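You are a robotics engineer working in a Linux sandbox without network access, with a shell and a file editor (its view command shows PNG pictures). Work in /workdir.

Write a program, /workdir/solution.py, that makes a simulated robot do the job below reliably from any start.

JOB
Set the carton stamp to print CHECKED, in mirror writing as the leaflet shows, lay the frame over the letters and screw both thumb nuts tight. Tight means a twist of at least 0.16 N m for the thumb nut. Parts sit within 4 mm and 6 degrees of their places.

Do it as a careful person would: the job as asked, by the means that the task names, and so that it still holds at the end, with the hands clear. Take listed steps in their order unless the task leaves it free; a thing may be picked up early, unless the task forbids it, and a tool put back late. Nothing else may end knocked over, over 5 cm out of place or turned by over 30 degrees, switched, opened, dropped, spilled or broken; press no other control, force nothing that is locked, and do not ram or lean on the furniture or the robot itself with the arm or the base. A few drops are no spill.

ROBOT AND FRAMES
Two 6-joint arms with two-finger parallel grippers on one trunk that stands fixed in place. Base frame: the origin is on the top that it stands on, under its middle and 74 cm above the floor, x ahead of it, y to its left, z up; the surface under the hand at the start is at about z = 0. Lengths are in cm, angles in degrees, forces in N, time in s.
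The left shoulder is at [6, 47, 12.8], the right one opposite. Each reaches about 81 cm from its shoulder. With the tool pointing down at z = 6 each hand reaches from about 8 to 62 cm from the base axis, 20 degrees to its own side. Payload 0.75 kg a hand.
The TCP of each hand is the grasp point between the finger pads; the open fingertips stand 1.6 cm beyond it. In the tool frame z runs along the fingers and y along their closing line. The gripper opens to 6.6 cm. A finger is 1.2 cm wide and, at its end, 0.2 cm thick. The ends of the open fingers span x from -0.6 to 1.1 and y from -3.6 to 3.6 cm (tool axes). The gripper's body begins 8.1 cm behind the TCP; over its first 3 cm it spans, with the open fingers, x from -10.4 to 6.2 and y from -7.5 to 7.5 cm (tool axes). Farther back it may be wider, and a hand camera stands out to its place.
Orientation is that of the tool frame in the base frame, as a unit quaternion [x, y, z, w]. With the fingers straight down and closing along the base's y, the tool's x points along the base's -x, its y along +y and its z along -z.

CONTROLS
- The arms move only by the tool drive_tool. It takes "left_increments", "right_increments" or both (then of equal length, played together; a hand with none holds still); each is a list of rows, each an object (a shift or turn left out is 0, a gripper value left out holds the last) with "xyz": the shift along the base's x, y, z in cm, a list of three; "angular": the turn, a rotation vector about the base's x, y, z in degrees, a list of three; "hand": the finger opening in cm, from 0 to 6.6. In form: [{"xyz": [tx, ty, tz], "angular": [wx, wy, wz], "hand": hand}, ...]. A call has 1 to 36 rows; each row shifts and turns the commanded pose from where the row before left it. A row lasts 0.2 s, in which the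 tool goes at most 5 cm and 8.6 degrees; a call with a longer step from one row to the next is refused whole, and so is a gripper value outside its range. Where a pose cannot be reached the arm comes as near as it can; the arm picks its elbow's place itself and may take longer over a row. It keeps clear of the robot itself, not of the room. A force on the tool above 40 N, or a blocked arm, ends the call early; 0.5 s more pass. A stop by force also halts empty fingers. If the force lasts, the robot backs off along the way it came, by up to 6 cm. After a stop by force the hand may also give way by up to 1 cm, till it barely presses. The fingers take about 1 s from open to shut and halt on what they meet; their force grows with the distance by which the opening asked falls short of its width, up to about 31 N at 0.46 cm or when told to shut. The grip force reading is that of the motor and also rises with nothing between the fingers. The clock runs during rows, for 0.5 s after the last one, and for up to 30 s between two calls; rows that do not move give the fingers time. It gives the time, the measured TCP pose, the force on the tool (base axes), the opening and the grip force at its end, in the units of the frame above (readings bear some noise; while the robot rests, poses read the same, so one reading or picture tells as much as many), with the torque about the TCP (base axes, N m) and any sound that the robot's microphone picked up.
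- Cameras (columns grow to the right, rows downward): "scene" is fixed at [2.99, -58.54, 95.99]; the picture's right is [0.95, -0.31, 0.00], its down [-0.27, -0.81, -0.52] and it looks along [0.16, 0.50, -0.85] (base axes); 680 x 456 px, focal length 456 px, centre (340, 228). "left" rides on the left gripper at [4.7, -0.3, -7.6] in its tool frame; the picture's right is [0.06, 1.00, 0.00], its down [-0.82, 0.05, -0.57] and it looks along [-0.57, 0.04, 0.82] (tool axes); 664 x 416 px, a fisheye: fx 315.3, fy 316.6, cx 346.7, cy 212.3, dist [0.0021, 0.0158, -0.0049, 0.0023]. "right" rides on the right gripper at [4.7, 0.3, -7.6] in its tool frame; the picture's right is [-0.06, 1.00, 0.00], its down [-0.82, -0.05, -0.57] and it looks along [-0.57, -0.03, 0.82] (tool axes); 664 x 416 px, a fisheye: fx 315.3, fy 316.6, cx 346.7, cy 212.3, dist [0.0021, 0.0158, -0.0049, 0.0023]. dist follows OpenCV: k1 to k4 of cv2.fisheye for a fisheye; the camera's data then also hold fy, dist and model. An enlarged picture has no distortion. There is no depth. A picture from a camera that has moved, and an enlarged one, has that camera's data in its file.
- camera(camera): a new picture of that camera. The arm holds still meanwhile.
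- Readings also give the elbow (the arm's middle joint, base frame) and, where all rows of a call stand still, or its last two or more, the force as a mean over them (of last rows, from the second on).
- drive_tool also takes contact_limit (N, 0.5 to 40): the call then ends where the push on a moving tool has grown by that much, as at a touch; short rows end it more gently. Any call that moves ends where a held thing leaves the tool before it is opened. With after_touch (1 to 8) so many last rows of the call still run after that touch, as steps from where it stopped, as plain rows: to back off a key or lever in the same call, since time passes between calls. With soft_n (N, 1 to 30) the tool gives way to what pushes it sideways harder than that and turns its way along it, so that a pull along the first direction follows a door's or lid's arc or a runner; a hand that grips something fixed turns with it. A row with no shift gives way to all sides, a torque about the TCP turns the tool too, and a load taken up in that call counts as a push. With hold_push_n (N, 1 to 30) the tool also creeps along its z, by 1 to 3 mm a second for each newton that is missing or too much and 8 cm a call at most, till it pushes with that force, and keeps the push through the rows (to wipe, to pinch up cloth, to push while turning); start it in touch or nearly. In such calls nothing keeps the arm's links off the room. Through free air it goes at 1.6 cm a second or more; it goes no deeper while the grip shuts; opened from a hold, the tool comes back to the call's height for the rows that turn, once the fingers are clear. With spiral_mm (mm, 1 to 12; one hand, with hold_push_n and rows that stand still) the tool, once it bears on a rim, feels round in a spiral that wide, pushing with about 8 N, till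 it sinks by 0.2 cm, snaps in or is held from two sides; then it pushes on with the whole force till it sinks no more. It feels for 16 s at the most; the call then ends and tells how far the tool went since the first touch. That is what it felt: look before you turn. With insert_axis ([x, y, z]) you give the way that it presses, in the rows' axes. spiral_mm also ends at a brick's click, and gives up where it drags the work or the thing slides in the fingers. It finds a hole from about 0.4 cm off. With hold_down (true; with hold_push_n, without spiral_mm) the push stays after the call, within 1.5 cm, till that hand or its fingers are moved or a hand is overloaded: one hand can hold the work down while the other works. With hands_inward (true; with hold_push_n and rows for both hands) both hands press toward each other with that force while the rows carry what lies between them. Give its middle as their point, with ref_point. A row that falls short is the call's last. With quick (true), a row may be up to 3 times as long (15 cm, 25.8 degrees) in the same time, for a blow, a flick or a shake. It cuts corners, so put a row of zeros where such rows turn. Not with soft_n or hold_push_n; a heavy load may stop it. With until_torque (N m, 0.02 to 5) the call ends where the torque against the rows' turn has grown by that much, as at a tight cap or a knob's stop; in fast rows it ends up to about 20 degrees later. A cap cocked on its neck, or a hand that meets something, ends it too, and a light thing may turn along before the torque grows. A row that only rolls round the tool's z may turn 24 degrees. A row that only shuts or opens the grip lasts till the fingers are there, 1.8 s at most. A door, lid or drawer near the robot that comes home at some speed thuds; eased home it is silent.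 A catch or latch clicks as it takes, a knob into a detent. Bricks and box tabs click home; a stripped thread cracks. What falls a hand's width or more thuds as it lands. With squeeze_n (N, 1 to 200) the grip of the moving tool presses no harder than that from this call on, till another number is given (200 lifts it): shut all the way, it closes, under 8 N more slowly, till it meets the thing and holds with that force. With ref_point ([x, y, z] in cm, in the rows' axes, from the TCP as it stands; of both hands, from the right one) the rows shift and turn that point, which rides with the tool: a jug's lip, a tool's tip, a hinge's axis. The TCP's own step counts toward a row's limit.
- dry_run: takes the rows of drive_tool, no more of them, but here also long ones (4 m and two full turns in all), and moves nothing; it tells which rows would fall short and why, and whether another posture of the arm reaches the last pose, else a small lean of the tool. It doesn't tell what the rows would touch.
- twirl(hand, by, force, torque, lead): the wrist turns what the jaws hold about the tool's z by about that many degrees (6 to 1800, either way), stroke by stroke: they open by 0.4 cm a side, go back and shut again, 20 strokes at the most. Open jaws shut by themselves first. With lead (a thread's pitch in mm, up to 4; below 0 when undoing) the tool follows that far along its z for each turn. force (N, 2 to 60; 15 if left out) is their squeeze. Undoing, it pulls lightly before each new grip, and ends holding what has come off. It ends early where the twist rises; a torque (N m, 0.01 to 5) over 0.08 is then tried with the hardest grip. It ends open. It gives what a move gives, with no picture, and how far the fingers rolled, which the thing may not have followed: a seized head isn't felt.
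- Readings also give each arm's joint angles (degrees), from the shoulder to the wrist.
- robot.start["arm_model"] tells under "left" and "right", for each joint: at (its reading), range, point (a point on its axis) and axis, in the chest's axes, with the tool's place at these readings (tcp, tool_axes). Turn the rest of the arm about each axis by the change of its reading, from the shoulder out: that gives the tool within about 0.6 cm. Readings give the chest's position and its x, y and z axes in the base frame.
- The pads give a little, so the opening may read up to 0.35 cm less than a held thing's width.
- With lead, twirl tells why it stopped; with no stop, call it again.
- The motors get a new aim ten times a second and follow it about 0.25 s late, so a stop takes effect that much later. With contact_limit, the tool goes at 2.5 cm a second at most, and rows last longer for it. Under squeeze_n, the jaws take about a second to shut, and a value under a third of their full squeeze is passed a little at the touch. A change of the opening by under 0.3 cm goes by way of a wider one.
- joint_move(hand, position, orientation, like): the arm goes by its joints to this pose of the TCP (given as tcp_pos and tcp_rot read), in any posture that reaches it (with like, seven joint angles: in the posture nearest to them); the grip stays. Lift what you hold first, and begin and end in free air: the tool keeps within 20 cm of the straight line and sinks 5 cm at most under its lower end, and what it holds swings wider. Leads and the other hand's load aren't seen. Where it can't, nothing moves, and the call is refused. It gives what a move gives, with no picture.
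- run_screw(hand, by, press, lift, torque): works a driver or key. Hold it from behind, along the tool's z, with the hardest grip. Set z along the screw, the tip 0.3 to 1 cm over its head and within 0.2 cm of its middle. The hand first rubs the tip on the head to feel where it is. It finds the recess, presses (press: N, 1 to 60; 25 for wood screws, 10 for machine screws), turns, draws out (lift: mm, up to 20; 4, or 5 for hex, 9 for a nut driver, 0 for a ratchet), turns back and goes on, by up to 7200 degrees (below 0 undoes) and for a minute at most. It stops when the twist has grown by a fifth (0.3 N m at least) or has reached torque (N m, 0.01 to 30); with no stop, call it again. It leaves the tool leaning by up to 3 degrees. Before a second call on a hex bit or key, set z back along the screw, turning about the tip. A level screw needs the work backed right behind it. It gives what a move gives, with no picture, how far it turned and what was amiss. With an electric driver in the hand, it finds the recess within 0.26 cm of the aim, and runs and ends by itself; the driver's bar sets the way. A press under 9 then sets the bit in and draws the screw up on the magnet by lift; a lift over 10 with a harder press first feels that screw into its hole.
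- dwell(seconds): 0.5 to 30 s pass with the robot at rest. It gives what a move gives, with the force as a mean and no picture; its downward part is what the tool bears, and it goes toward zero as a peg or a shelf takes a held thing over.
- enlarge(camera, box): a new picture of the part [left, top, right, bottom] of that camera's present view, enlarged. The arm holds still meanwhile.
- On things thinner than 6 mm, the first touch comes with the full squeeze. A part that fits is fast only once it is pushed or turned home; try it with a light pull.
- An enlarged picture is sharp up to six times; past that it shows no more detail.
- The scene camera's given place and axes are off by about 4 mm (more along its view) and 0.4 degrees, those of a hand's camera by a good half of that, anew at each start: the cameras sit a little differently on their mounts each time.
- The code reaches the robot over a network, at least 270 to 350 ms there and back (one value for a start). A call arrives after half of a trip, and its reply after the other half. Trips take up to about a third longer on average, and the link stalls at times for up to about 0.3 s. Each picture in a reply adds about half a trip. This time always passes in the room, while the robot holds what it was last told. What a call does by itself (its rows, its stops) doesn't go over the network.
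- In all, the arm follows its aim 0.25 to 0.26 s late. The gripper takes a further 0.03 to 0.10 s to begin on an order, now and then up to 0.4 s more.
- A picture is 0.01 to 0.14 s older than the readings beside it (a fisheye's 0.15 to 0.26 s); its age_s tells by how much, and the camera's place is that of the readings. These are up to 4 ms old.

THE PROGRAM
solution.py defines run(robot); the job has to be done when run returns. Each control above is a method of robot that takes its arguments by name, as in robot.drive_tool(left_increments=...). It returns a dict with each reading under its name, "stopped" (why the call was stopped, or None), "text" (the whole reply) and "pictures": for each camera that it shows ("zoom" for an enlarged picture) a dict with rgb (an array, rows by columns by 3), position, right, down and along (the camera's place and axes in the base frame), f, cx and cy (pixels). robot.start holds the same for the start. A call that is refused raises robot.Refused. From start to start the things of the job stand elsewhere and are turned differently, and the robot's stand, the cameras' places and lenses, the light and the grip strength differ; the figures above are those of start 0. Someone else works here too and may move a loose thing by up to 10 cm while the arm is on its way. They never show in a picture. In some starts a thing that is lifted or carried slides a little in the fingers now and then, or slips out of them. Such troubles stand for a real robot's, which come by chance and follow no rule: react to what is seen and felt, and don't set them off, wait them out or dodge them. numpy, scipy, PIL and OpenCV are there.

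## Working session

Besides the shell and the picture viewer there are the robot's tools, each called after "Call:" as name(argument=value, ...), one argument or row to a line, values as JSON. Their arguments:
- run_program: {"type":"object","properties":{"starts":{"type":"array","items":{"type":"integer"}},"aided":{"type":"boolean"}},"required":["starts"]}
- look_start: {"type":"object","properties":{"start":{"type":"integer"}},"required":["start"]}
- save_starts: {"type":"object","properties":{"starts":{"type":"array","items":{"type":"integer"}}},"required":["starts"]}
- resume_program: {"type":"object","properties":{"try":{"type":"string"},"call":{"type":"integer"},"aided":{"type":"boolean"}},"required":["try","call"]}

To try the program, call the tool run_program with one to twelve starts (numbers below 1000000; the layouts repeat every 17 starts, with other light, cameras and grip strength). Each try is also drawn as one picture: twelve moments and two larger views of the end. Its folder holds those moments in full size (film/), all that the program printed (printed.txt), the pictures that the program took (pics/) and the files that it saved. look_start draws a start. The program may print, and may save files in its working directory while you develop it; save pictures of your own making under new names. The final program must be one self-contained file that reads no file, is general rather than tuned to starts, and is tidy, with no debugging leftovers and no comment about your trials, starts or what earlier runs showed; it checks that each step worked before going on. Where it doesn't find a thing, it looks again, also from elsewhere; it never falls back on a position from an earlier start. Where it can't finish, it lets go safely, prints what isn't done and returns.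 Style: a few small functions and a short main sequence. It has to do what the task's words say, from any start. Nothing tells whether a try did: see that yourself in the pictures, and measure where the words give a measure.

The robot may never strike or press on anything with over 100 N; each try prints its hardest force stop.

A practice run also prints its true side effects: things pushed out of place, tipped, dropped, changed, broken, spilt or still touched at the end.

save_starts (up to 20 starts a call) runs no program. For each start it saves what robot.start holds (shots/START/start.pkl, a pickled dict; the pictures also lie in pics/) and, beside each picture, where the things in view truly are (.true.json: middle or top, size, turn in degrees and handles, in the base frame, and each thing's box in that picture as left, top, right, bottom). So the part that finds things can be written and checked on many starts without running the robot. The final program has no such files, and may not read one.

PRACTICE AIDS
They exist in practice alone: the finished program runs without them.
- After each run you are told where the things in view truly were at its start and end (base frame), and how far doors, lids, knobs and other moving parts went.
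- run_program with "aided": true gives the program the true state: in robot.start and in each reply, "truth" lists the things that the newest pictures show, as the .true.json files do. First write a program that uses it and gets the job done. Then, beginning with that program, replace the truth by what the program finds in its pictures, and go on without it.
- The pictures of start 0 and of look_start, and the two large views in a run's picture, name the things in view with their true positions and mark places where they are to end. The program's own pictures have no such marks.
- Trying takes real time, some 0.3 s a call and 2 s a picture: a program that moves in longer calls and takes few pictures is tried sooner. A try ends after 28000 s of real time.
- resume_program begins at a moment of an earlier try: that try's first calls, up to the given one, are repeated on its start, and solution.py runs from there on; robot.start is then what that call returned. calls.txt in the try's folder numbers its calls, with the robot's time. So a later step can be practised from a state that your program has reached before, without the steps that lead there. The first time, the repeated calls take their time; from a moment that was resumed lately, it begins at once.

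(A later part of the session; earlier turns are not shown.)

```bash
cd /workdir; ls; wc -l src/*; cat src/g_job.py
```

```text
a1.py
a2.py
blk0.pkl
blockfit.pkl
build.py
calls.py
crop.py
dev.py
drop.py
e.py
e1.txt
e2.txt
ed.py
err10.pkl
err13.pkl
ex1.py
ex2.py
ex3.py
ex4.py
ex5.py
exlib.py
g1.py
g2.py
g3.py
g4.py
g5.py
g6.py
g7.py
geo.py
ins.py
kin.py
lib.py
mem.txt
mont.py
nuts.py
nutstat.py
nutviews.pkl
o1.txt
o2.txt
pics
prof
rl.py
runs
shots
slides.py
slips.py
slips2.py
solution.py
src
src_016
src_018
src_020
src_024
src_026
stampfit.pkl
start0
sv.py
sv.sh
t1.py
t10.py
t11.py
t12.py
t13.py
t14.py
t15.py
t16.py
t17.py
t18.py
t19.py
t2.py
t20.py
t21.py
t22.py
t23.py
t24.py
t25.py
t26.py
t27.py
t28.py
t29.py
t3.py
t30.py
t31.py
t32.py
t33.py
t34.py
t35.py
t36.py
t37.py
t38.py
t39.py
t4.py
t40.py
t5.py
t6.py
t7.py
t8.py
t9.py
tr.sh
traced.txt
truth.py
tt.sh
v
viz.py
vw.py
x1.py
x2.py
x3.py
x4.py
   89 src/a_geometry.py
  128 src/b_shapes.py
  141 src/c_view.py
  275 src/d_arm.py
  292 src/e_scene.py
  126 src/f_plan.py
  300 src/g_job.py
 1351 total
# ------------------------------------------------------------------ handling

TORQUE, THREAD_PITCH = 0.24, 0.1
# Where to aim (x, y on the stamp) in one try after another. The letters, which serve as landmarks, have some play along x.
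AIMS = ((0, 0), (-0.08, 0), (0.08, 0), (0, 0.07), (0, -0.07), (-0.18, 0), (0.14, 0), (-0.28, 0))


class Handler(Scene):
    """Finds loose things and gets them into a hand."""

    def find(self, shape, place):
        """What has fallen on the stamp, or else the handiest thing that is, or may turn out to be, of this shape."""
        def cost(thing):
            plan = Planner(self, thing, place).pick(thing.pose)
            return (plan.total if plan else 100) + 4 * (thing.shape is not shape)

        for stations in (*STATIONS[::-1], None):
            things = [t for t in self.loose if t.at[2] > STAMP_TOP] or [t for t in self.loose if t.shape is shape] + self.doubtful(shape)
            if things:
                return min(things, key=cost)
            if stations:
                self.survey(stations)
        raise Trouble(f"no {shape.name} is to be seen within reach")

    def doubtful(self, shape):
        """Blocks that lie on their side, or whose letter was read from afar and is one too many."""
        count = collections.Counter(thing.shape for thing in self.loose + self.placed)
        return [thing for thing in self.loose if shape in LETTERS and thing.shape in LETTERS and not thing.sure
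                and (not upright(thing.pose) or count[thing.shape] > max(1, TYPE.count(thing.shape)))]

    def measure_held(self, arm, view):
        """See how the thing lies in the fingers; it may have slid or turned there."""
        shape, expected = arm.held.shape, view.tool @ arm.grip
        doubt = spread(0.08, 0.08, 0.2, 2, 2, 2) if shape is NUT else spread(0.3, 0.3, 0.3, 5, 5, 5)
        found = fit(view, shape, expected, expected, doubt, 0.5)
        if found.share < (0.6 if shape in LETTERS else 0.8):
            poses = [view.tool @ pose((0, 0, 1.25 + slide), (0, turn, 0)) @ pose((0, 0, -1.25)) @ arm.grip for slide, turn in grid((0, 0.5), range(-40, 41, 4))]
            fits = [fit(view, shape, T, T, doubt, 0.5) for _, T in search([view], shape, poses, 0.8, 0.1)[:3]]
            found = max(found, *fits, key=lambda f: f.share - 0.08 * (f is not found))
        if found.share < 0.35:
            raise Trouble(f"the {shape.name} does not lie in the fingers as it should")
        arm.grip = inv(view.tool) @ found.pose

    def approach(self, thing, place):
        """Bring a hand to where it can see the thing well and go straight in; gives the plan for that."""
        for attempt in range(4):
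            planner, T = Planner(self, thing, place), thing.pose
            plan = planner.proven_pick(T) or attempt == 0 and planner.proven_pick(T := raised(T, 3))
            if not plan:
                break
            plan.arm.open(plan.grip.opening)
            plan.arm.travel(backed(T @ plan.grip.hand, LOOK_BACK), settle=0.8)
            self.inspect(plan.arm, thing)
            planner = Planner(self, thing, place)
            cost = planner.cost(plan, thing.pose)
            if cost < np.inf and not planner.pick(thing.pose, cost - 1.5 - 4 * attempt) and plan.arm.reaches(thing.pose @ plan.grip.hand):
                return plan
        self.loose.remove(thing)
        raise Trouble(f"the {thing.shape.name} is out of reach")

    def pick(self, thing, plan):
        arm, hand = plan.arm, plan.grip.hand
        planned = thing.pose @ hand
        arm.move(backed(planned, 2.8), 0.15)
        self.inspect(arm, thing)
        if (abs(gap(planned, thing.pose @ hand)) > (2.5, 2.5, 2.5, 30, 30, 30)).any():
            raise Trouble(f"the {thing.shape.name} lies otherwise than it seemed")
        arm.move(thing.pose @ hand, 0.1)
        arm.close()
        if thing.shape in LETTERS and arm.opening > 3.3:
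            arm.open(plan.grip.opening)
            arm.move(backed(thing.pose @ hand, 0.4), 0.1)
            arm.close()
        if not 1.0 < arm.opening < 5.35:
            arm.open(plan.grip.opening)
            raise Trouble(f"the fingers have missed the {thing.shape.name}")
        if thing.shape is FRAME and not self.frame_rests:
            self.frame_rests = equivalents(FRAME, thing.pose)
        self.loose.remove(thing)
        for view in self.views:
            view.hide(thing.hull(0.8), fill=1)
        arm.held, arm.grip = thing, inv(arm.tool) @ thing.pose
        arm.grip[1, 3] = inv(hand)[1, 3]
        arm.glide(raised(arm.reading, 4), step=1.5)
        self.measure_held(arm, arm.look(apply(arm.tool @ arm.grip, 1.4 * thing.shape.corners)))

    def reach_rest(self, arm, planner, opening):
        """Carry the held thing to over a resting place that is within reach and still bare; gives that rest."""
        shape, spots = planner.shape, planner.spots(arm)
        while rest := planner.rest(arm, opening, spots):
            at = rest[1][:3, 3] * [1, 1, 0]
            if shape is FRAME or arm.reaches(rest[0] @ inv(arm.grip)):
                arm.travel(raised(rest[0], 10) @ inv(arm.grip), settle=0)
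                view = arm.look()
                view.hide(apply(view.tool @ arm.grip, 1.3 * shape.corners))
                if shape is FRAME or bare([view], at, 1):
                    return rest
                spots = [spot for spot in spots if norm(spot - at) > 1]
        raise Trouble(f"there is no room to set the {shape.name} down")

    def set_down(self, arm, place):
        thing, opening = arm.held, min(arm.opening + 1.6, 6.6)
        held, settled = self.reach_rest(arm, Planner(self, thing, place), opening)
        arm.move(raised(held, 1.2) @ inv(arm.grip), 0.3)
        arm.press(2, 14)
        thing.pose, thing.sure = settled.copy(), False
        thing.pose[:2, 3] = (arm.tool @ arm.grip)[:2, 3]
        self.loose.append(thing)
        arm.open(opening)
        arm.glide(backed(arm.reading, 5), step=2)

    def fetch(self, shape, place):
        """Get such a thing into a hand that can put it into its place."""
        for _ in range(6):
            thing = self.find(shape, place)
            plan = self.approach(thing, place)
            if thing.shape is shape or thing.at[2] > STAMP_TOP or not upright(thing.pose):
                self.pick(thing, plan)
                if plan.direct and thing.shape is shape:
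                    return plan.arm
                self.set_down(plan.arm, place)
        raise Trouble(f"no good grip on the {shape.name}")

    def recover(self, place):
        """Free the hand after a mishap, and look for what may have fallen or been moved."""
        arm, at = self.busy, self.busy.tool[:3, 3]
        if arm.held:
            return self.set_down(arm, place)
        arm.open(max(arm.opening, 4.2))
        arm.glide(arm.leaned(backed(arm.reading, 4)), step=2)
        self.look_around(at * [1, 1, 0])


class Job(Handler):
    """Puts the things together on the stamp. Places are poses relative to the stamp."""

    def anchor(self, view):
        for reach in (1.0, 2.0):
            if self.sight_stamp(view, reach):
                return
            self.alignment.loosen(view.arm)
        raise Trouble("the stamp is not seen where it should be")

    def observe(self, arm):
        """Measure the held thing and the stamp in one picture; gives the thing's pose on the stamp."""
        shape = arm.held.shape
        view = arm.look(apply(arm.tool, grid((-13 if shape is FRAME else -6, 4), (-3.3, 3.3), [2.5])))
        view.screen = self.landmark, self.stamp
        self.measure_held(arm, view)
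        view.screen = None
        for part in shape.parts:
            view.hide(apply(view.tool @ arm.grip, part))
        self.anchor(view)
        return inv(self.stamp) @ arm.tool @ arm.grip

    def hand_at(self, arm, place):
        tool = self.stamp @ place @ inv(arm.grip)
        if arm.strain(tool) == np.inf or norm(tipping(tool[:3, 2], -UP)) > {FRAME: 30, NUT: 24}.get(arm.held.shape, 18):
            raise Trouble(f"the {arm.held.shape.name} has turned too far in the fingers")
        return tool

    def bring(self, shape, place, rim, seated, aside=0.0):
        """Fetch a thing and lower it past the rim, at that height over its place, till it is off by less than seated (x, y, z)."""
        arm = self.fetch(shape, place)
        places = equivalents(shape, place)
        place = places[easiest(arm, inv(arm.grip), [self.stamp @ T for T in places])[1]]
        clear = 0.7 * (aside > 0)
        arm.travel(self.hand_at(arm, pose((clear, 0, rim + 3)) @ place))
        for x, y in AIMS:
            for shift, step in (((clear, 0, rim + 1.3), 0.45), ((aside + x, y, rim + 0.4), 0.25), ((aside + x, y, -0.3), 0.25)):
                self.observe(arm)
                arm.sink(self.hand_at(arm, pose(shift) @ place), step)
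            miss = gap(place, self.observe(arm))
            if (np.r_[abs(miss[:2]), miss[2]] < seated).all():
                return arm, place
            arm.move(self.hand_at(arm, pose((aside, 0, rim + 2.2)) @ place), 0.4)
        raise Trouble(f"the {shape.name} does not go into its place")

    def let_go(self, arm, opening, rise):
        thing = arm.held
        thing.pose = inv(self.stamp) @ arm.tool @ arm.grip
        arm.open(opening)
        arm.glide(raised(arm.reading, rise), step=2)
        return thing

    def check(self, arm, thing, place, limits):
        """Measure a thing on the stamp. If it is further from its place than the limits, it counts as loose again."""
        shape, expected = thing.shape, self.stamp @ place
        view = arm.look(apply(expected, grid((-12, 12) if shape is FRAME else (-4.5, 4.5), (-3.5, 3.5), [0])))
        own = HandView(arm, view.lens, view.reading)
        self.placed = [other for other in self.placed if other is not thing]
        for part in shape.parts:
            view.hide(apply(self.stamp @ thing.pose, part))
        self.anchor(view)
        own.refresh().screen = self.landmark, self.stamp
        doubt = spread(0.1, 0.1, 0.5, 2, 2, 2) if shape is NUT else spread(0.4, 0.3, 0.3, 3, 3, 3)
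        found = max((fit(own, shape, self.stamp @ T, self.stamp @ place, doubt, 0.5) for T in (place, thing.pose)), key=lambda f: f.share)
        thing.pose = inv(self.stamp) @ found.pose
        if found.share < 0.5 or (abs(gap(place, thing.pose)) > limits).any():
            found = self.identify(own, Thing(shape, found.pose))
            self.loose += [Thing(shape, found.pose)] * int(found.share > 0.55)
            raise Trouble(f"the {shape.name} does not sit in its place")
        self.placed.append(thing)

    def set_letter(self, shape, place):
        room = CHANNEL_END - place[0, 3] - shape.half[0]
        arm, place = self.bring(shape, place, CHANNEL_DEPTH, (3, 0.5, 0.22), aside=min(0.6, room / 2))
        for _ in range(3 * int(room > 1)):
            arm.press(3, 14, -self.stamp[:3, 0])
            if self.observe(arm)[0, 3] < place[0, 3] + 0.15:
                break
        self.check(arm, self.let_go(arm, 5.0, 5), place, (0.6, 0.25, 0.27, 7.5, 7.5, 5))

    def lay_frame(self, shape, place):
        """A frame that isn't on the table is first looked for in its place, as it may have dropped there."""
        limits = 0.35, 0.25, 0.3, 4, 1.5, 2
        if not any(thing.shape is shape and thing.at[2] < STAMP_TOP - 1 for thing in self.loose):
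            self.loose = [thing for thing in self.loose if thing.shape is not shape]
            arm, lookouts = self.busy, [raised(T, 9) for T in equivalents(shape, self.stamp @ place)]
            arm.travel(arm.leaned(lookouts[easiest(arm, POINT_DOWN, lookouts)[1]] @ POINT_DOWN))
            with contextlib.suppress(Trouble):
                return self.check(arm, Thing(shape, place), place, limits)
        arm, place = self.bring(shape, place, 1.8, (0.6, 0.5, 0.8), aside=-0.04)
        self.check(arm, self.let_go(arm, 6.6, 8), place, limits)

    def nut_on(self, place):
        """The nut that already sits on this stud, if there is one."""
        for thing in [thing for thing in self.loose if thing.shape is NUT]:
            T = inv(self.stamp) @ thing.pose
            if norm(gap(place, T)[:2]) < 0.7 and T[2, 2] > 0.98:
                self.loose.remove(thing)
                return Thing(NUT, pose(place[:3, 3] + 0.6 * UP))
        return next((thing for thing in self.placed if thing.shape is NUT and norm(thing.at - place[:3, 3]) < 3), None)

    def screw_nut(self, shape, place):
        nut = self.nut_on(place) or self.let_go(self.bring(shape, place, 1.1, (0.6, 0.6, 0.83))[0], 3.8, 2)
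        hands, seated = [pose(turn=(0, 0, yaw)) @ POINT_DOWN @ pose((0, 0, -1.45)) for yaw in range(0, 360, 5)], False
        arm = self.use(min(self.arms, key=lambda arm: arm.posture(self.stamp @ place @ hands[0])[0].clip(54) - 0.5 * (arm is self.busy)))
        heights = []
        while len(heights) < 20 and sum(height < 0.2 for height in heights) < 7:
            hand = min(hands, key=lambda hand: abs(arm.posture(arm.as_read(self.stamp @ place @ hand))[2] - (60 if seated else 145)))
            arm.open(3.8)
            arm.travel(self.stamp @ pose(nut.at + UP * 0.7) @ hand, settle=0.3, level=True)
            self.check(arm, nut, place, (0.6, 0.6, 0.9, 8, 8, 180))
            heights.append(nut.at[2] - place[2, 3])
            arm.sink(self.stamp @ pose(nut.at) @ hand, 0.2)
            if not seated:
                arm.close(12)
                push = {"hold_push_n": 1.5} if heights[-1] > 0.35 else {}
                if push:
                    arm.press(1.5, 5)
                seated = bool(arm.roll(288, 8, THREAD_PITCH, until_torque=0.08, **push))
            elif heights[-1] > 0.25 or not self.tighten(arm):
                seated = False
            else:
                arm.open(3.8)
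                return arm.glide(raised(arm.reading, 4))
        self.placed.remove(nut)
        self.loose.append(Thing(NUT, self.stamp @ nut.pose @ OVERTURNED))
        raise Trouble("the nut does not get tight and may be upside down")

    def tighten(self, arm):
        """Turn on in small steps with the full grip; tells whether the twist has reached TORQUE."""
        arm.close()
        slack = arm.twist
        for _ in range(25):
            arm.roll(4, 2)
            if min(arm.twist, arm.twist - slack) > TORQUE:
                return True
        return False

    def persist(self, step, shape, place):
        """Try a step again and again, freeing the hand after each mishap."""
        for attempt in range(16):
            try:
                if attempt:
                    self.recover(place)
                step(shape, place)
                return True
            except (Trouble, self.robot.Refused) as trouble:
                print(f"At the {shape.name}: {trouble}.")
        return False

    def retire(self):
        """Set down what is still held and take the hand out of the way."""
        for action in (lambda: self.busy.held and self.set_down(self.busy, pose()), lambda: self.busy.open(self.busy.opening + 1.6), lambda: self.use(None)):
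            with contextlib.suppress(Trouble, self.robot.Refused):
                action()


def run(robot):
    job = Job(robot)
    steps = [(job.set_letter, block, place) for block, place in zip(TYPE, LETTER_PLACES)]
    steps += [(job.lay_frame, FRAME, FRAME_PLACE)] + [(job.screw_nut, NUT, place) for place in NUT_PLACES]
    with contextlib.suppress(Trouble, robot.Refused):
        if any(job.survey(stations) for stations in STATIONS):
            while steps and job.persist(*steps[0]):
                steps.pop(0)
    job.retire()
    print("Not done: " + ", ".join(shape.name for _, shape, _ in steps) if steps else "Done.")
```

```bash
cd /workdir; cat src/e_scene.py
```

```text
# ------------------------------------------------------------------ finding the things

UPRIGHT, OVERTURNED = (0, 0, 0), pose(turn=(180, 0, 0))
LYING = ((0, 90, 0), (0, -90, 0), (102, 0, 0), (-102, 0, 0), (180, 0, 0))
SIDES = {"left": 1, "right": -1}
# Places (x, y on the arm's own side, heading) from which a hand surveys the table, and others for a second look.
STATIONS = ([(22, 6, 0), (37, 9, 0), (45, 24, 0), (30, 24, 0), (15, 22, 0), (1, 22, 0)],
            [(8, 6, 60), (28, 4, 90), (40, 14, 120), (44, 36, 0), (27, 38, 0), (9, 26, 150)])
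# What gives things away: their shapes (none: upright letters), a colour, its least share, the height and the areas
# of its patches, how far the things usually lie above their floor, and the least share of a fit that counts.
Clue = collections.namedtuple("Clue", "shapes colour level height areas lift least")
CLUES = (Clue([FRAME], BLUE, 0.5, 1.9, (25, 260), 0.8, 0.7), Clue([], BLUE, 0.12, 2.7, (0.3, 5), 0, 0.72),
         Clue([NUT], GOLD, 0.4, 0.8, (2, 14), 0, 0.66), Clue(LETTERS, WHITE, 0.6, 1.8, (2, 25), 0, 0.66),
         Clue(LETTERS, BLUE, 0.12, 1.5, (0.15, 5), 0, 0.66))


def resting(shape, at, turn, yaw):
    """The shape's pose when it rests on the point at, turned over by turn and then about the vertical."""
    T = pose(turn=(0, 0, yaw)) @ pose(turn=turn)
    return pose(at - UP * (shape.points @ T[2, :3]).min()) @ T


def plan_view(view, colour, middle, steps):
    """A level square of points about middle, and the share of the colour at each."""
    points = np.stack(np.broadcast_arrays(steps, steps[:, None], 0), -1) + middle
    return points, view.read(points, np.full(len(steps), colour))


def blobs(view, colour, level, height, areas):
    """Middles of the patches of this colour, taken to lie at that height, with an area (cm2) in the given range."""
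    steps = np.arange(-0.9, 0.9, 0.006) * (view.eye[2] - height)
    points, shares = plan_view(view, colour, np.r_[view.eye[:2], height], steps)
    _, _, stats, middles = cv2.connectedComponentsWithStats(cv2.morphologyEx(np.uint8(shares > level), cv2.MORPH_CLOSE, np.ones((3, 3))))
    return [points[int(row + 0.5), int(column + 0.5)] for size, (column, row) in zip(stats[1:, 4], middles[1:])
            if areas[0] < size * (steps[1] - steps[0]) ** 2 < areas[1]]


@functools.cache
def template(block, yaw):
    points = np.stack(np.broadcast_arrays(np.arange(-16, 17) / 10, np.arange(-16, 17)[:, None] / 10, 1.3), -1)
    return cv2.GaussianBlur(np.float32(block.colour_at(apply(pose(turn=(0, 0, -yaw)), points)) == BLUE), (0, 0), 0.7)


def read_letter(view, top):
    """The upright block whose letter best matches the picture about the point top; its share is how well it does."""
    points, blue = plan_view(view, BLUE, top, np.arange(-26, 27) / 10)
    tries = []
    for block, yaw in itertools.product(LETTERS, range(0, 360, 6)):
        _, match, _, (column, row) = cv2.minMaxLoc(cv2.matchTemplate(np.nan_to_num(blue), template(block, yaw), cv2.TM_CCOEFF_NORMED))
        tries.append((match, block, pose(points[row + 16, column + 16] - block.half * UP, (0, 0, yaw))))
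    match, block, T = max(tries, key=lambda t: t[0])
    found = fit(view, block, T, T, spread(1, 1, 0.5, 3, 3, 8), 0.3)
    return found._replace(share=match * (found.blue > 0.45))


def attitudes(shape):
    """The ways in which the shape usually lies and all other ways, as turns, and the headings to try with each."""
    if shape is FRAME:
        return [UPRIGHT], grid(range(-60, 61, 30), range(-60, 61, 15), [0]), range(0, 180, 5)
    if shape is NUT:
        return [UPRIGHT], grid((22, 45, 67, 90), [0], [0]), range(0, 360, 20)
    return LYING, [(*turn, 0) for tilt in range(25, 160, 26) for turn in ring(tilt, corners=10)], range(0, 360, 15)


def recognise(view, at, shape, floor, plausible):
    """The best plausible fit of the shape, lying in any way at the height floor, on the line of sight through at."""
    (*stages, yaws), reach, best = attitudes(shape), 5.0 if shape is FRAME else 1.5, NO_FIT
    for turns, tilt, handicap in zip(stages, (3, 15), (0, 0.08)):
        poses = [resting(shape, floor * UP, turn, yaw) for turn in turns for yaw in yaws]
        for T in poses:
            T[:3, 3] = view.eye + (at - view.eye) * (T[2, 3] - view.eye[2]) / (at[2] - view.eye[2])
        ranked = search([view], shape, [T for T in poses if shape is not FRAME or abs(T[:3, 2] @ unit(at - view.eye)) > 0.3], reach, reach / 7)
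        for T in [T for score, T in ranked[:4 + len(poses) // 40] if score > 0.2]:
            found = fit(view, shape, T, T, spread(1, 1, 0.7, tilt, tilt, 12), min(0.3 * reach, 1))
            if found.share - handicap > best.share and found.pose[2, 3] < STAMP_TOP + 4.5 and plausible(found):
                best = found._replace(share=found.share - handicap)
        if best.share > 0.8:
            break
    return best._replace(share=best.share - 0.012 * (shape in LETTERS) * max(0, norm(at - view.eye) - 37))


def refit(view, shape, T):
    """Fit a shape that was last seen in the pose T."""
    reach, round_ = 2.0 if shape is FRAME else 1.4, shape is NUT and abs(T[2, 2]) > 0.9
    start = search([view], shape, [nudge(T, np.r_[np.zeros(5), yaw]) for yaw in ((0,) if round_ else range(-12, 13, 3))], reach, reach / 10)[0][1]
    return fit(view, shape, start, start, spread(1, 1, 0.7, 4, 4, 1 if round_ else 8), 0.4)


def upright(T):
    return T[2, 2] > 0.9


def oriented(view, T):
    """A nut's pose with its axis the right way round; its hole is countersunk on the underside."""
    facing = T[:3, 2] @ unit(view.eye - T[:3, 3])
    middles = grid(*[np.arange(-4, 5) / 100] * 2, [np.copysign(0.6, facing)])[:, None]
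    shades = np.array([view.read(apply(T, middles + [(*point, 0) for point in ring(radius, corners=48)]), np.full(len(middles), CREASE))
                       for radius in (0.39, 0.43, 0.47, 0.51)])
    rim, plain = np.median(np.nan_to_num(abs(shades[::2] - shades[1::2])), axis=2).max(1)
    return T @ OVERTURNED if abs(facing) > 0.3 and (rim > plain + 0.035) == (facing > 0) else T


class Scene:
    """What is known of the table: the stamp, the leaflet, the loose things and the things already in place."""

    def __init__(self, robot):
        self.robot, self.alignment = robot, Alignment()
        self.arms = [Arm(robot, side, self.alignment) for side in ("right", "left")]
        self.views, self.loose, self.placed, self.frame_rests = [], [], [], []
        self.leaflet = self.busy = None

    @property
    def stamp(self):
        return self.alignment.stamp

    @property
    def landmark(self):
        names = [thing.shape.name for thing in self.placed]
        return stamp_shape(sum(name in BLOCKS for name in names), FRAME.name in names)

    def use(self, arm):
        """Park the other arm before this one works."""
        if self.busy not in (None, arm):
            self.busy.travel(pose((24, 42 * SIDES[self.busy.side], 26)) @ POINT_DOWN, settle=0)
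        self.busy = arm
        return arm

    def tour(self, stations):
        views = []
        for arm in self.arms:
            arm.open(6.6)
            looks = []
            for x, y, yaw in stations:
                self.use(arm).travel(pose((x, y * SIDES[arm.side], 31), (0, 0, -yaw * SIDES[arm.side])) @ POINT_DOWN, settle=0)
                looks.append(arm.look())
            if not self.views:
                arm.calibrate(looks)
            views += [HandView(arm, view.lens, view.reading) for view in looks]
        return views

    def survey(self, stations):
        views = self.tour(stations)
        self.views = (self.views + views)[-24:]
        if self.alignment.first_stamp is None:
            views = self.views
            if not self.find_stamp():
                return False
            self.find_leaflet()
        self.scan(views)
        return True

    def find_stamp(self):
        tries = [(*search([view], stamp_shape(), [pose(at, (0, 0, yaw)) for yaw in range(-180, 0, 5)], 2, 0.4)[0], view)
                 for view in self.views for at in blobs(view, WOOD, 0.5, STAMP_TOP, (25, 80))]
        for score, T, view in sorted(tries, key=lambda t: -t[0])[:3]:
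            self.alignment.first_stamp = T
            if score > 0.3 and self.sight_stamp(view, 1.5):
                for other in sorted(self.views, key=lambda v: norm(v.eye - T[:3, 3])):
                    self.sight_stamp(other.refresh(), 3)
                return True
        self.alignment.first_stamp = None
        return False

    def sight_stamp(self, view, reach):
        """Bring the hand's place and the stamp's into agreement."""
        for thing in self.placed:
            if thing.shape is NUT:
                view.hide(apply(self.stamp, thing.hull(0.1)))
        return self.alignment.measure(view, self.landmark, self.stamp, (0.02, 0.02, 0.02, 0.1, 0.1, 0.1), reach) is not None

    def find_leaflet(self):
        views = [view.refresh() for view in self.views if view.eye[0] > 20]
        poses = [resting(LEAFLET, np.array([x, y, 0]), (63, 0, 0), yaw) for x, y, yaw in grid((48, 64), (-24, -8, 8), range(-118, -60, 7))]
        _, T = search(views, LEAFLET, poses, 8, 1.15)[0]
        _, self.leaflet = search(views, LEAFLET, [nudge(T, np.r_[np.zeros(5), yaw]) for yaw in range(-6, 7, 2)], 2, 0.5)[0]

    def surroundings(self):
        """Boxes (pose, half sizes, rounding) for the leaflet and the robot's own feet."""
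        boxes = [(self.leaflet @ pose((0, 0, -2)), (21.3, 15, 2.3), 0), (pose(), (0, 0, 1.5), 4.6), (pose((0, 0, 4), (0, -25, 0)), (0, 0, 60), 2.6)]
        return boxes + [(pose(arm.shoulder * [1, 1, 0]), (0, 0, 12), 8) for arm in self.arms]

    def fixtures(self):
        """Boxes for all that stands fast: the surroundings and the stamp in its stand."""
        foot = raised(self.stamp, -STAMP_TOP)
        boxes = [(foot, half, 0) for half in ((12.1, 3.6, 8.3), (11.5, 2.8, STAMP_TOP), (12.5, 4.3, 0.4), (14.8, 1.2, 0.8))]
        return self.surroundings() + boxes + [(self.stamp @ pose(T[:3, 3] / [1, 1, 2]), (0, 0, 0.7), 0.3) for T in NUT_PLACES]

    def things(self, but=None):
        """Boxes for the things; the frame's takes in its rest."""
        boxes = [(thing.pose, thing.shape.half + (0, 1.4 * (thing.shape is FRAME), 0), 0) for thing in self.loose if thing is not but]
        return boxes + [(self.stamp @ thing.pose, thing.shape.half, 0) for thing in self.placed]

    def missing(self, shapes):
        """Those of these shapes that the job needs more of than are known."""
        known = collections.Counter(thing.shape for thing in self.loose + self.placed)
        return [shape for shape in collections.Counter(PARTS) - known if shape in shapes]

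    def plausible(self, found):
        """Whether a fit is well in view and has room beside all that is known."""
        at = found.pose[None, :3, 3]
        free = at[0, 2] > STAMP_TOP or at[0, 2] > -0.8 and clearance(at, self.fixtures()) > 0.9 * found.shape.half.min()
        return free and found.seen > 0.7 and clearance(at, self.things()) > 0.15

    def patches(self, views, clue, floor):
        """Patches of things on that floor that nothing known accounts for: for each place, the nearest three as (view, point)."""
        top, seeds = [(self.stamp, (12, 3.4, 3), 0)], []
        screens = self.surroundings() if FRAME in clue.shapes else self.fixtures() + top
        hulls = [thing.hull(0.4) for thing in self.loose] + [apply(self.stamp, part) for part in STAMP_METAL if clue.colour == WHITE]
        hulls += [apply(self.stamp, thing.hull()) for thing in self.placed if thing.shape is not FRAME]
        for view in views:
            rest = HandView(view.arm, view.lens, view.reading)
            for hull in hulls:
                rest.hide(hull)
            for at in blobs(rest, clue.colour, clue.level, floor + clue.height, clue.areas):
                on_table = -10 < at[0] < 66 and abs(at[1]) < 58 and clearance(np.linspace(at, view.eye, 60), screens) > 0
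                if clearance(at[None], top) == 0 if floor else on_table:
                    seeds.append((view, at))
        seeds.sort(key=lambda seed: norm(seed[1] - seed[0].eye))
        while seeds:
            at, reach = seeds[0][1], np.sqrt(clue.areas[1]).clip(2.5, 7)
            group, seeds = ([seed for seed in seeds if (norm(seed[1] - at) < reach) == same] for same in (True, False))
            yield group[:3]

    def scan(self, views):
        """Add the loose things, on the table or on the stamp, that these pictures show and that are not yet known."""
        views = [view.refresh() for view in views]
        for clue, floor in itertools.product(CLUES, (0, STAMP_TOP)):
            for group in self.patches(views, clue, floor):
                best = NO_FIT
                for (view, at), shape in itertools.product(group, self.missing(clue.shapes) if clue.shapes else [None]):
                    if best.share < 0.85:
                        found = recognise(view, at, shape, floor + clue.lift, self.plausible) if shape else read_letter(view, at)
                        best = found if found.share > best.share and self.plausible(found) else best
                if best.share > clue.least:
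                    self.loose.append(Thing(best.shape, best.pose))

    def identify(self, view, thing):
        """The best fit for a thing in a picture from close by; it may have toppled, or be another letter than was thought."""
        guesses, block = [thing], thing.shape in LETTERS
        if block and not thing.sure:
            read = read_letter(view, thing.at + UP * (1.35 if upright(thing.pose) else 2.7 - thing.at[2]))
            if read.share > 0.8:
                guesses = [read] if upright(thing.pose) else [read, thing]
        fits = [refit(view, guess.shape, guess.pose) for guess in guesses]
        fits = [found for found in fits if not (block and upright(found.pose) and found.blue < 0.7)]
        if not any(found.share > 0.75 or found.blue > 0.85 for found in fits):
            floor = apply(thing.pose, thing.shape.points)[:, 2].min()
            fits += [recognise(view, thing.at, shape, floor, lambda found: found.seen > 0.7) for shape in {thing.shape, *self.missing(LETTERS * block)}]
        return max(fits, key=lambda found: found.share, default=NO_FIT)

    def inspect(self, arm, thing):
        """Measure a loose thing from close by. If it isn't there as expected, take stock of what is."""
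        view = arm.look(thing.hull(1.2 if upright(thing.pose) else 1.8))
        found = self.identify(view, thing)
        if found.share < 0.55:
            self.loose = [other for other in self.loose if other is not thing and (other.sure or norm(other.at - thing.at) > 4)]
            self.scan([arm.look()])
            raise Trouble(f"the {thing.shape.name} is not where it was seen")
        T = oriented(view, found.pose) if found.shape is NUT else found.pose
        tilt = tipping(T[:3, 2], UP)
        levelled = self.alignment.measure(view, found.shape, nudge(T, np.r_[0, 0, 0, tilt]), (3, 3, 3, 0.3, 0.3, 30)) if norm(tilt) < 4 else None
        thing.shape, thing.pose, thing.sure = found.shape, T if levelled is None else levelled, upright(T)

    def look_around(self, at):
        """Look at this part of the table from two sides."""
        arm = self.use(min(self.arms, key=lambda arm: norm(at - arm.shoulder) - 15 * (arm is self.busy)))
        arm.open(6.6)
        out, views = (at - arm.shoulder) * [1, 1, 0], []
        for turn in (-45, 45):
            tool = pose(arm.shoulder * [1, 1, 0] + unit(out) * np.clip(norm(out) - 3, 22, 48) + 25 * UP, (0, 0, heading(out) + turn)) @ POINT_DOWN
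            if clearance(apply(tool, BODY), self.fixtures()) > 2:
                arm.travel(tool, settle=0)
                views.append(arm.look())
        self.scan(views)


def bare(views, at, unseen):
    """Whether each point of the table about at shows as wood in one of the views; hidden points count as unseen."""
    points = np.array([(*point, 0) for radius in (1, 2, 3) for point in ring(radius)]) + at
    wood = [np.nan_to_num(view.read(points[None], np.array([WOOD]))[0], nan=unseen) for view in views]
    return np.max(wood, axis=0).min() > 0.5


def clearance(points, boxes):
    """How far the points stay from the boxes."""
    least = np.inf
    for T, half, rounding in boxes:
        out = np.maximum(abs((points - T[:3, 3]) @ T[:3, :3]) - half, 0)
        least = min(least, np.sqrt((out * out).sum(1).min()) - rounding)
    return least
```

```bash
cd /workdir; cat src/d_arm.py; cat build.py
```

```text
# ------------------------------------------------------------------ the arms

POINT_DOWN = pose(turn=(0, 180, 0))
TRAVEL_HEIGHT = 18.3


def row(motion):
    return {"xyz": motion[:3].tolist(), "angular": motion[3:].tolist()}


class Thing:
    def __init__(self, shape, T, sure=False):
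        self.shape, self.pose, self.sure = shape, T, sure

    @property
    def at(self):
        return self.pose[:3, 3]

    def hull(self, margin=0.0):
        return apply(self.pose, self.shape.corners + margin * np.sign(self.shape.corners))


class Alignment:
    """Kalman filter for the stamp's place and for how far each hand truly lies from its reading.

    A hand's error is a sum of smooth terms in its posture and a local term that fades away from the last picture."""
    SIGMAS = np.repeat([(0.5, 4), (0.3, 1.3), (0.3, 1.3), (0.3, 1.3), (0.06, 0.3), (0.06, 0.3), (0.08, 0.4)], 3, axis=1).ravel()

    def __init__(self):
        self.state, self.covariance = np.zeros(87), spread(*self.SIGMAS, *self.SIGMAS, 5, 5, 20)
        self.first_stamp = None

    @property
    def stamp(self):
        x, y, yaw = self.state[84:]
        return nudge(self.first_stamp, np.array([x, y, 0, 0, 0, yaw]))

    @staticmethod
    def nearness(A, B):
        distance = norm(gap(A, B) / [10, 10, 10, 80, 80, 80])
        return 0.99 * np.exp(-0.1 * distance - distance ** 2)

    def slopes(self, arm, reading):
        out = reading[:3, 3] - arm.shoulder
        azimuth, roll = heading(out), np.radians(heading(reading[:3, 1]) - heading(out))
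        terms = [1, (norm(out[:2]) - 45) / 20, out[2] / 15, (abs(azimuth) - 55) / 45, np.cos(roll), np.sin(roll), self.nearness(arm.looked_from, reading)]
        H = np.zeros((6, 87))
        H[:, 42 * arm.number:][:, :42] = np.kron(terms, np.kron(np.eye(2), pose(turn=(0, 0, azimuth))[:3, :3]))
        return H

    def error(self, arm, reading):
        return self.slopes(arm, reading) @ self.state

    def loosen(self, arm):
        """Trust the hand's place less, after a picture that didn't agree with it."""
        local = np.arange(36, 42) + 42 * arm.number
        self.covariance[local, local] += 16 * self.SIGMAS[36:] ** 2

    def advance(self, arm, reading):
        kept, local = np.ones(87), np.arange(36, 42) + 42 * arm.number
        kept[local] = self.nearness(arm.looked_from, reading)
        self.state, self.covariance = kept * self.state, kept * self.covariance * kept[:, None]
        self.covariance[local, local] += (1 - kept[local] ** 2) * self.SIGMAS[36:] ** 2
        arm.looked_from = reading

    def measure(self, view, shape, expected, sigmas, reach=0.0):
        """Fit a thing that is expected within these sigmas and learn from it; gives its pose, or None if it doesn't fit."""
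        self.advance(view.arm, view.reading)
        lever = np.eye(6)
        lever[:3, 3:] = np.cross(np.radians(np.eye(3)), expected[:3, 3] - view.reading[:3, 3]).T
        H = -lever @ self.slopes(view.arm, view.reading)
        H[[0, 1, 5], [84, 85, 86]] = shape.name == "stamp"
        doubt = H @ self.covariance @ H.T + spread(*sigmas)
        found = locate(view, shape, expected, doubt, reach)
        surprise = gap(expected, found.pose)
        if found.share < 0.45 + 0.3 * ramp(norm(surprise / [1, 1, 1, 3, 3, 3]), 0.5, 1.3) or surprise @ inv(doubt) @ surprise > 60:
            return None
        gain = self.covariance @ H.T @ inv(doubt)
        self.state = self.state + gain @ surprise
        self.covariance = self.covariance - gain @ (doubt - found.covariance) @ gain.T
        before = view.camera
        return view.refresh().camera @ inv(before) @ found.pose


class HandView(View):
    """A picture from a hand, without the fingers."""

    def __init__(self, arm, picture, reading):
        self.arm, self.reading = arm, reading
        super().__init__(picture, None, arm.tone)
        self.refresh()
        for finger in fingers(arm.opening):
            self.hide(apply(self.tool, finger))

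    def refresh(self):
        self.tool = self.arm.truly(self.reading)
        self.camera = self.tool @ self.arm.mount
        return self


class Arm:
    """One arm with its hand camera. Poses given to it and taken from it are true poses, as far as they are known."""
    UPPER, FORE, HAND = 30.6, 30.0, 20.0

    def __init__(self, robot, side, alignment):
        self.robot, self.side, self.alignment, self.number = robot, side, alignment, int(side == "right")
        self.shoulder = np.add(robot.start["arm_model"][side]["point"][1], robot.start["chest position"])
        self.held, self.grip, self.barred = None, None, []
        self.note(robot.start)
        self.looked_from, self.fisheye = self.reading, robot.start["pictures"][side]
        self.tone, self.mount = table_tone(self.fisheye["rgb"]), inv(self.reading) @ camera_pose(self.fisheye)

    def calibrate(self, views):
        """Find where the camera truly sits, by the open fingertips that all these pictures have in common."""
        view = View(dict(self.fisheye, rgb=np.median([view.lens["rgb"] for view in views], 0)), self.mount, self.tone)
        _, start = search([view], OPEN_TIPS, [pose((0, 0, FINGER_END + z)) for z in np.arange(-1.2, 1.3, 0.15)], 1.2, 0.1)[0]
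        self.mount = pose((0, 0, FINGER_END)) @ inv(fit(view, OPEN_TIPS, start, start, spread(*[0.3] * 6), 0.3).pose) @ self.mount

    def note(self, reply):
        self.reading, self.opening = pose(reply[self.side + "_tcp_pos"]), reply[self.side + "_grip_width"]
        self.reading[:3, :3] = Rotation.from_quat(reply[self.side + "_tcp_rot"]).as_matrix()
        self.push, self.twist = reply[self.side + "_contact_force"][2], -self.reading[:3, 2] @ reply[self.side + "_moment"]

    def truly(self, reading):
        return nudge(reading, self.alignment.error(self, reading))

    def as_read(self, T):
        return nudge(T, -self.alignment.error(self, nudge(T, -self.alignment.error(self, T))))

    @property
    def tool(self):
        return self.truly(self.reading)

    def posture(self, reading):
        """Stretch from shoulder to wrist, the wrist's bend, and its roll as the tool's heading against the arm's."""
        wrist = reading[:3, 3] - self.HAND * reading[:3, 2] - self.shoulder
        stretch, level = norm(wrist), unit(wrist * [1, 1, 0])
        corner = np.arccos(np.clip((stretch ** 2 + self.FORE ** 2 - self.UPPER ** 2) / (2 * stretch * self.FORE), -1, 1))
        slope = np.arcsin(wrist[2] / stretch) - corner
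        forearm = level * np.cos(slope) + UP * np.sin(slope)
        hinge = unit(np.cross(forearm, reading[:3, 2])) @ reading[:3, :3]
        return stretch, np.degrees(np.arccos(forearm @ reading[:3, 2])), np.degrees(np.arctan2(-hinge[0], hinge[1])), heading(wrist)

    def strain(self, T):
        """0 for an easy pose, growing toward the arm's limits, infinite beyond them."""
        stretch, bend, roll, _ = self.posture(self.as_read(T))
        if not (16 < stretch < 60 and 20 < bend < 124 and abs(roll) < 172) or any(norm((T - other) * [9, 9, 9, 1]) < 2 for other in self.barred):
            return np.inf
        return ramp(stretch, 55, 59) ** 2 + ramp(abs(roll), 145, 168) ** 2 + 10 * (stretch > 59 or bend > 122 or abs(roll) > 168)

    def leaned(self, reading):
        """The pose, with the tool leaning outward as far as it takes to reach it."""
        axis = np.cross(unit((reading[:3, 3] - self.shoulder) * [1, 1, 0]), UP)
        for _ in range(30):
            stretch, bend, *_ = self.posture(reading)
            if stretch > 58.5 or bend > 120:
                reading = nudge(reading, np.r_[0, 0, 0, 2 * axis])
        return reading

    def unwound(self, reading):
        """A pose as place, lean and heading, the heading counted so that the wrist never rolls through its stop."""
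        lean = tipping(-UP, reading[:3, 2])
        _, _, roll, azimuth = self.posture(reading)
        yaw = heading((pose(turn=-lean) @ reading)[:3, 1]) - 90
        return np.r_[reading[:3, 3], lean[:2], azimuth + roll + wrap(yaw - azimuth - roll)]

    def path(self, readings, step, turn):
        """Rows that go in straight lines through these read poses, with a halt at each corner."""
        marks, rows = [self.unwound(T) for T in (self.reading, *readings)], []
        for a, b in zip(marks, marks[1:]):
            count = int(max(norm(b[:3] - a[:3]) / step, norm(b[3:] - a[3:]) / turn)) + 1
            poses = [pose(m[:3], (*m[3:5], 0)) @ pose(turn=(0, 0, m[5])) for m in np.linspace(a, b, count + 1)]
            rows += [row(gap(A, B)) for A, B in zip(poses, poses[1:])] + [{}]
        return rows[:-1]

    def route(self, goal):
        """Read poses that lead up and across the table, above everything on it, to over this one."""
        return [self.leaned(raised(T, max(0, TRAVEL_HEIGHT - T[2, 3]))) for T in (self.reading, goal)]

    def reaches(self, T):
        """Whether the hand can travel to T and a little lower without meeting the arm's limits or the robot itself."""
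        goal = self.as_read(raised(T, -0.4))
        rows = self.path([*self.route(goal), goal], 20, 40)
        short = f" {len(rows)} (" in self.robot.dry_run(**{self.side + "_increments": rows})["text"]
        self.barred += [T] * short
        return not short

    def drive(self, rows, **options):
        for first in range(0, len(rows), 36):
            reply = self.robot.drive_tool(**{self.side + "_increments": rows[first:first + 36]}, **options)
            self.note(reply)
            if self.held and (self.opening < 1.0 or "left the tool" in (reply["stopped"] or "")):
                name, self.held = self.held.shape.name, None
                raise Trouble(f"the {name} has slipped out of the fingers")
            if reply["stopped"]:
                return reply["stopped"]

    def glide(self, reading, step=4.0):
        """Go straight to this read pose, without correction."""
        stopped = self.drive(self.path([reading], step, 7.5))
        if stopped:
            raise Trouble(f"the {self.side} arm was stopped: {stopped}")

    def travel(self, T, settle=0.5, level=False):
        """Go along the route and come down to T. With level, a mere turn is made on the spot."""
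        goal = self.as_read(T)
        if norm(gap(self.reading, goal)[:2]) > 2.5 or norm(gap(self.reading, goal)[3:]) > 20 and not level:
            up, over = self.route(goal)
            if self.reading[2, 3] < TRAVEL_HEIGHT - 2:
                self.glide(up, step=3)
            self.glide(over)
        if settle:
            self.move(T, settle)

    def move(self, T, within=0.1):
        """Go straight to T and correct till the hand is there, or just over what it has touched there."""
        goal, lag = self.as_read(T), np.zeros(6)
        for _ in range(6):
            before, miss = self.reading, gap(self.reading, goal)
            if norm(miss[:2]) < within and abs(miss[2]) < 0.08 + within and norm(miss[3:]) < 0.4 + 3 * within:
                return
            if norm(miss[:3]) < 1.5:
                miss[:3] = np.clip(miss[:3], -2 - lag[:3], 2 - lag[:3])
            stopped = self.drive(self.path([nudge(before, miss)], 2, 7.5), **({"contact_limit": 20} if -4 < miss[2] < -0.8 else {}))
            lag += miss - gap(before, self.reading)
            if stopped or self.push > 8:
                self.glide(raised(self.reading, 0.25))
                if self.reading[2, 3] > goal[2, 3] + 0.7 or norm(gap(self.reading, goal)[:2]) > within + 1:
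                    raise Trouble("something is in the hand's way")
                goal[2, 3] = max(goal[2, 3], self.reading[2, 3])
        if norm(gap(self.reading, goal)[:3]) > within + 0.7:
            raise Trouble(f"the {self.side} hand does not get to its goal")

    def sink(self, T, step=0.25):
        """Come down to T in short steps, each corrected sideways, till the hand is there or rests on something.

        The joints then keep turning one way, so their backlash doesn't throw the hand aside."""
        goal, resting = self.as_read(T), 0
        for _ in range(30):
            miss, touching = gap(self.reading, goal), self.push > 4.5
            resting += touching
            if miss[2] > -0.12 or resting > 3:
                return
            self.glide(nudge(self.reading, np.r_[0.7 * miss[:2], -step * (not touching), 0.7 * miss[3:]]))

    def open(self, width):
        self.held = None
        self.drive([{"hand": min(width, 6.6)}])

    def close(self, squeeze=200):
        self.drive([{"hand": 0}], squeeze_n=squeeze)

    def roll(self, angle, step, pitch=0.0, **options):
        """Turn clockwise about the tool's axis, advancing by pitch with each full turn."""
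        count = int(np.ceil(abs(angle) / step))
        return self.drive([row(np.kron([pitch / 360, 1], self.reading[:3, 2]) * angle / count)] * count, **options)

    def press(self, force, rows, way=-UP):
        """Creep along this true direction till the hand pushes with that force."""
        way = self.reading[:3, :3] @ self.tool[:3, :3].T @ way
        return self.drive([{}] * rows, hold_push_n=force, insert_axis=way.tolist())

    def look(self, points=None, least=110):
        """A picture from this hand; enlarged about the points, if there are any."""
        if points is None:
            picture = self.robot.camera(camera=self.side)["pictures"][self.side]
        else:
            height, width = self.fisheye["rgb"].shape[:2]
            pixels = project(self.fisheye, self.tool @ self.mount, points).clip(0, (width, height))
            size = np.clip(np.ptp(pixels, axis=0).max(), least, height - 2)
            corner = ((pixels.min(0) + pixels.max(0) - size) / 2).clip(0, (width - size, height - size))
            picture = self.robot.enlarge(camera=self.side, box=np.int32([*corner, *corner + size]).tolist())["pictures"]["zoom"]
        return HandView(self, picture, self.reading)


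import sys,glob
src=''.join(open(f).read() for f in sorted(glob.glob('/workdir/src/[a-y]_*.py'))).rstrip()+'\n'
if sys.argv[1:]!=['final']:
    ex=open(sys.argv[1]).read() if sys.argv[1:] else ''
    src+='\n\n'+ex+'\nVIZ=""\nTRACED='+open('/workdir/traced.txt').read()+open('/workdir/dev.py').read()
open('/workdir/solution.py','w').write(src); compile(src,'s','exec'); print(len(src.splitlines()),'lines')
```

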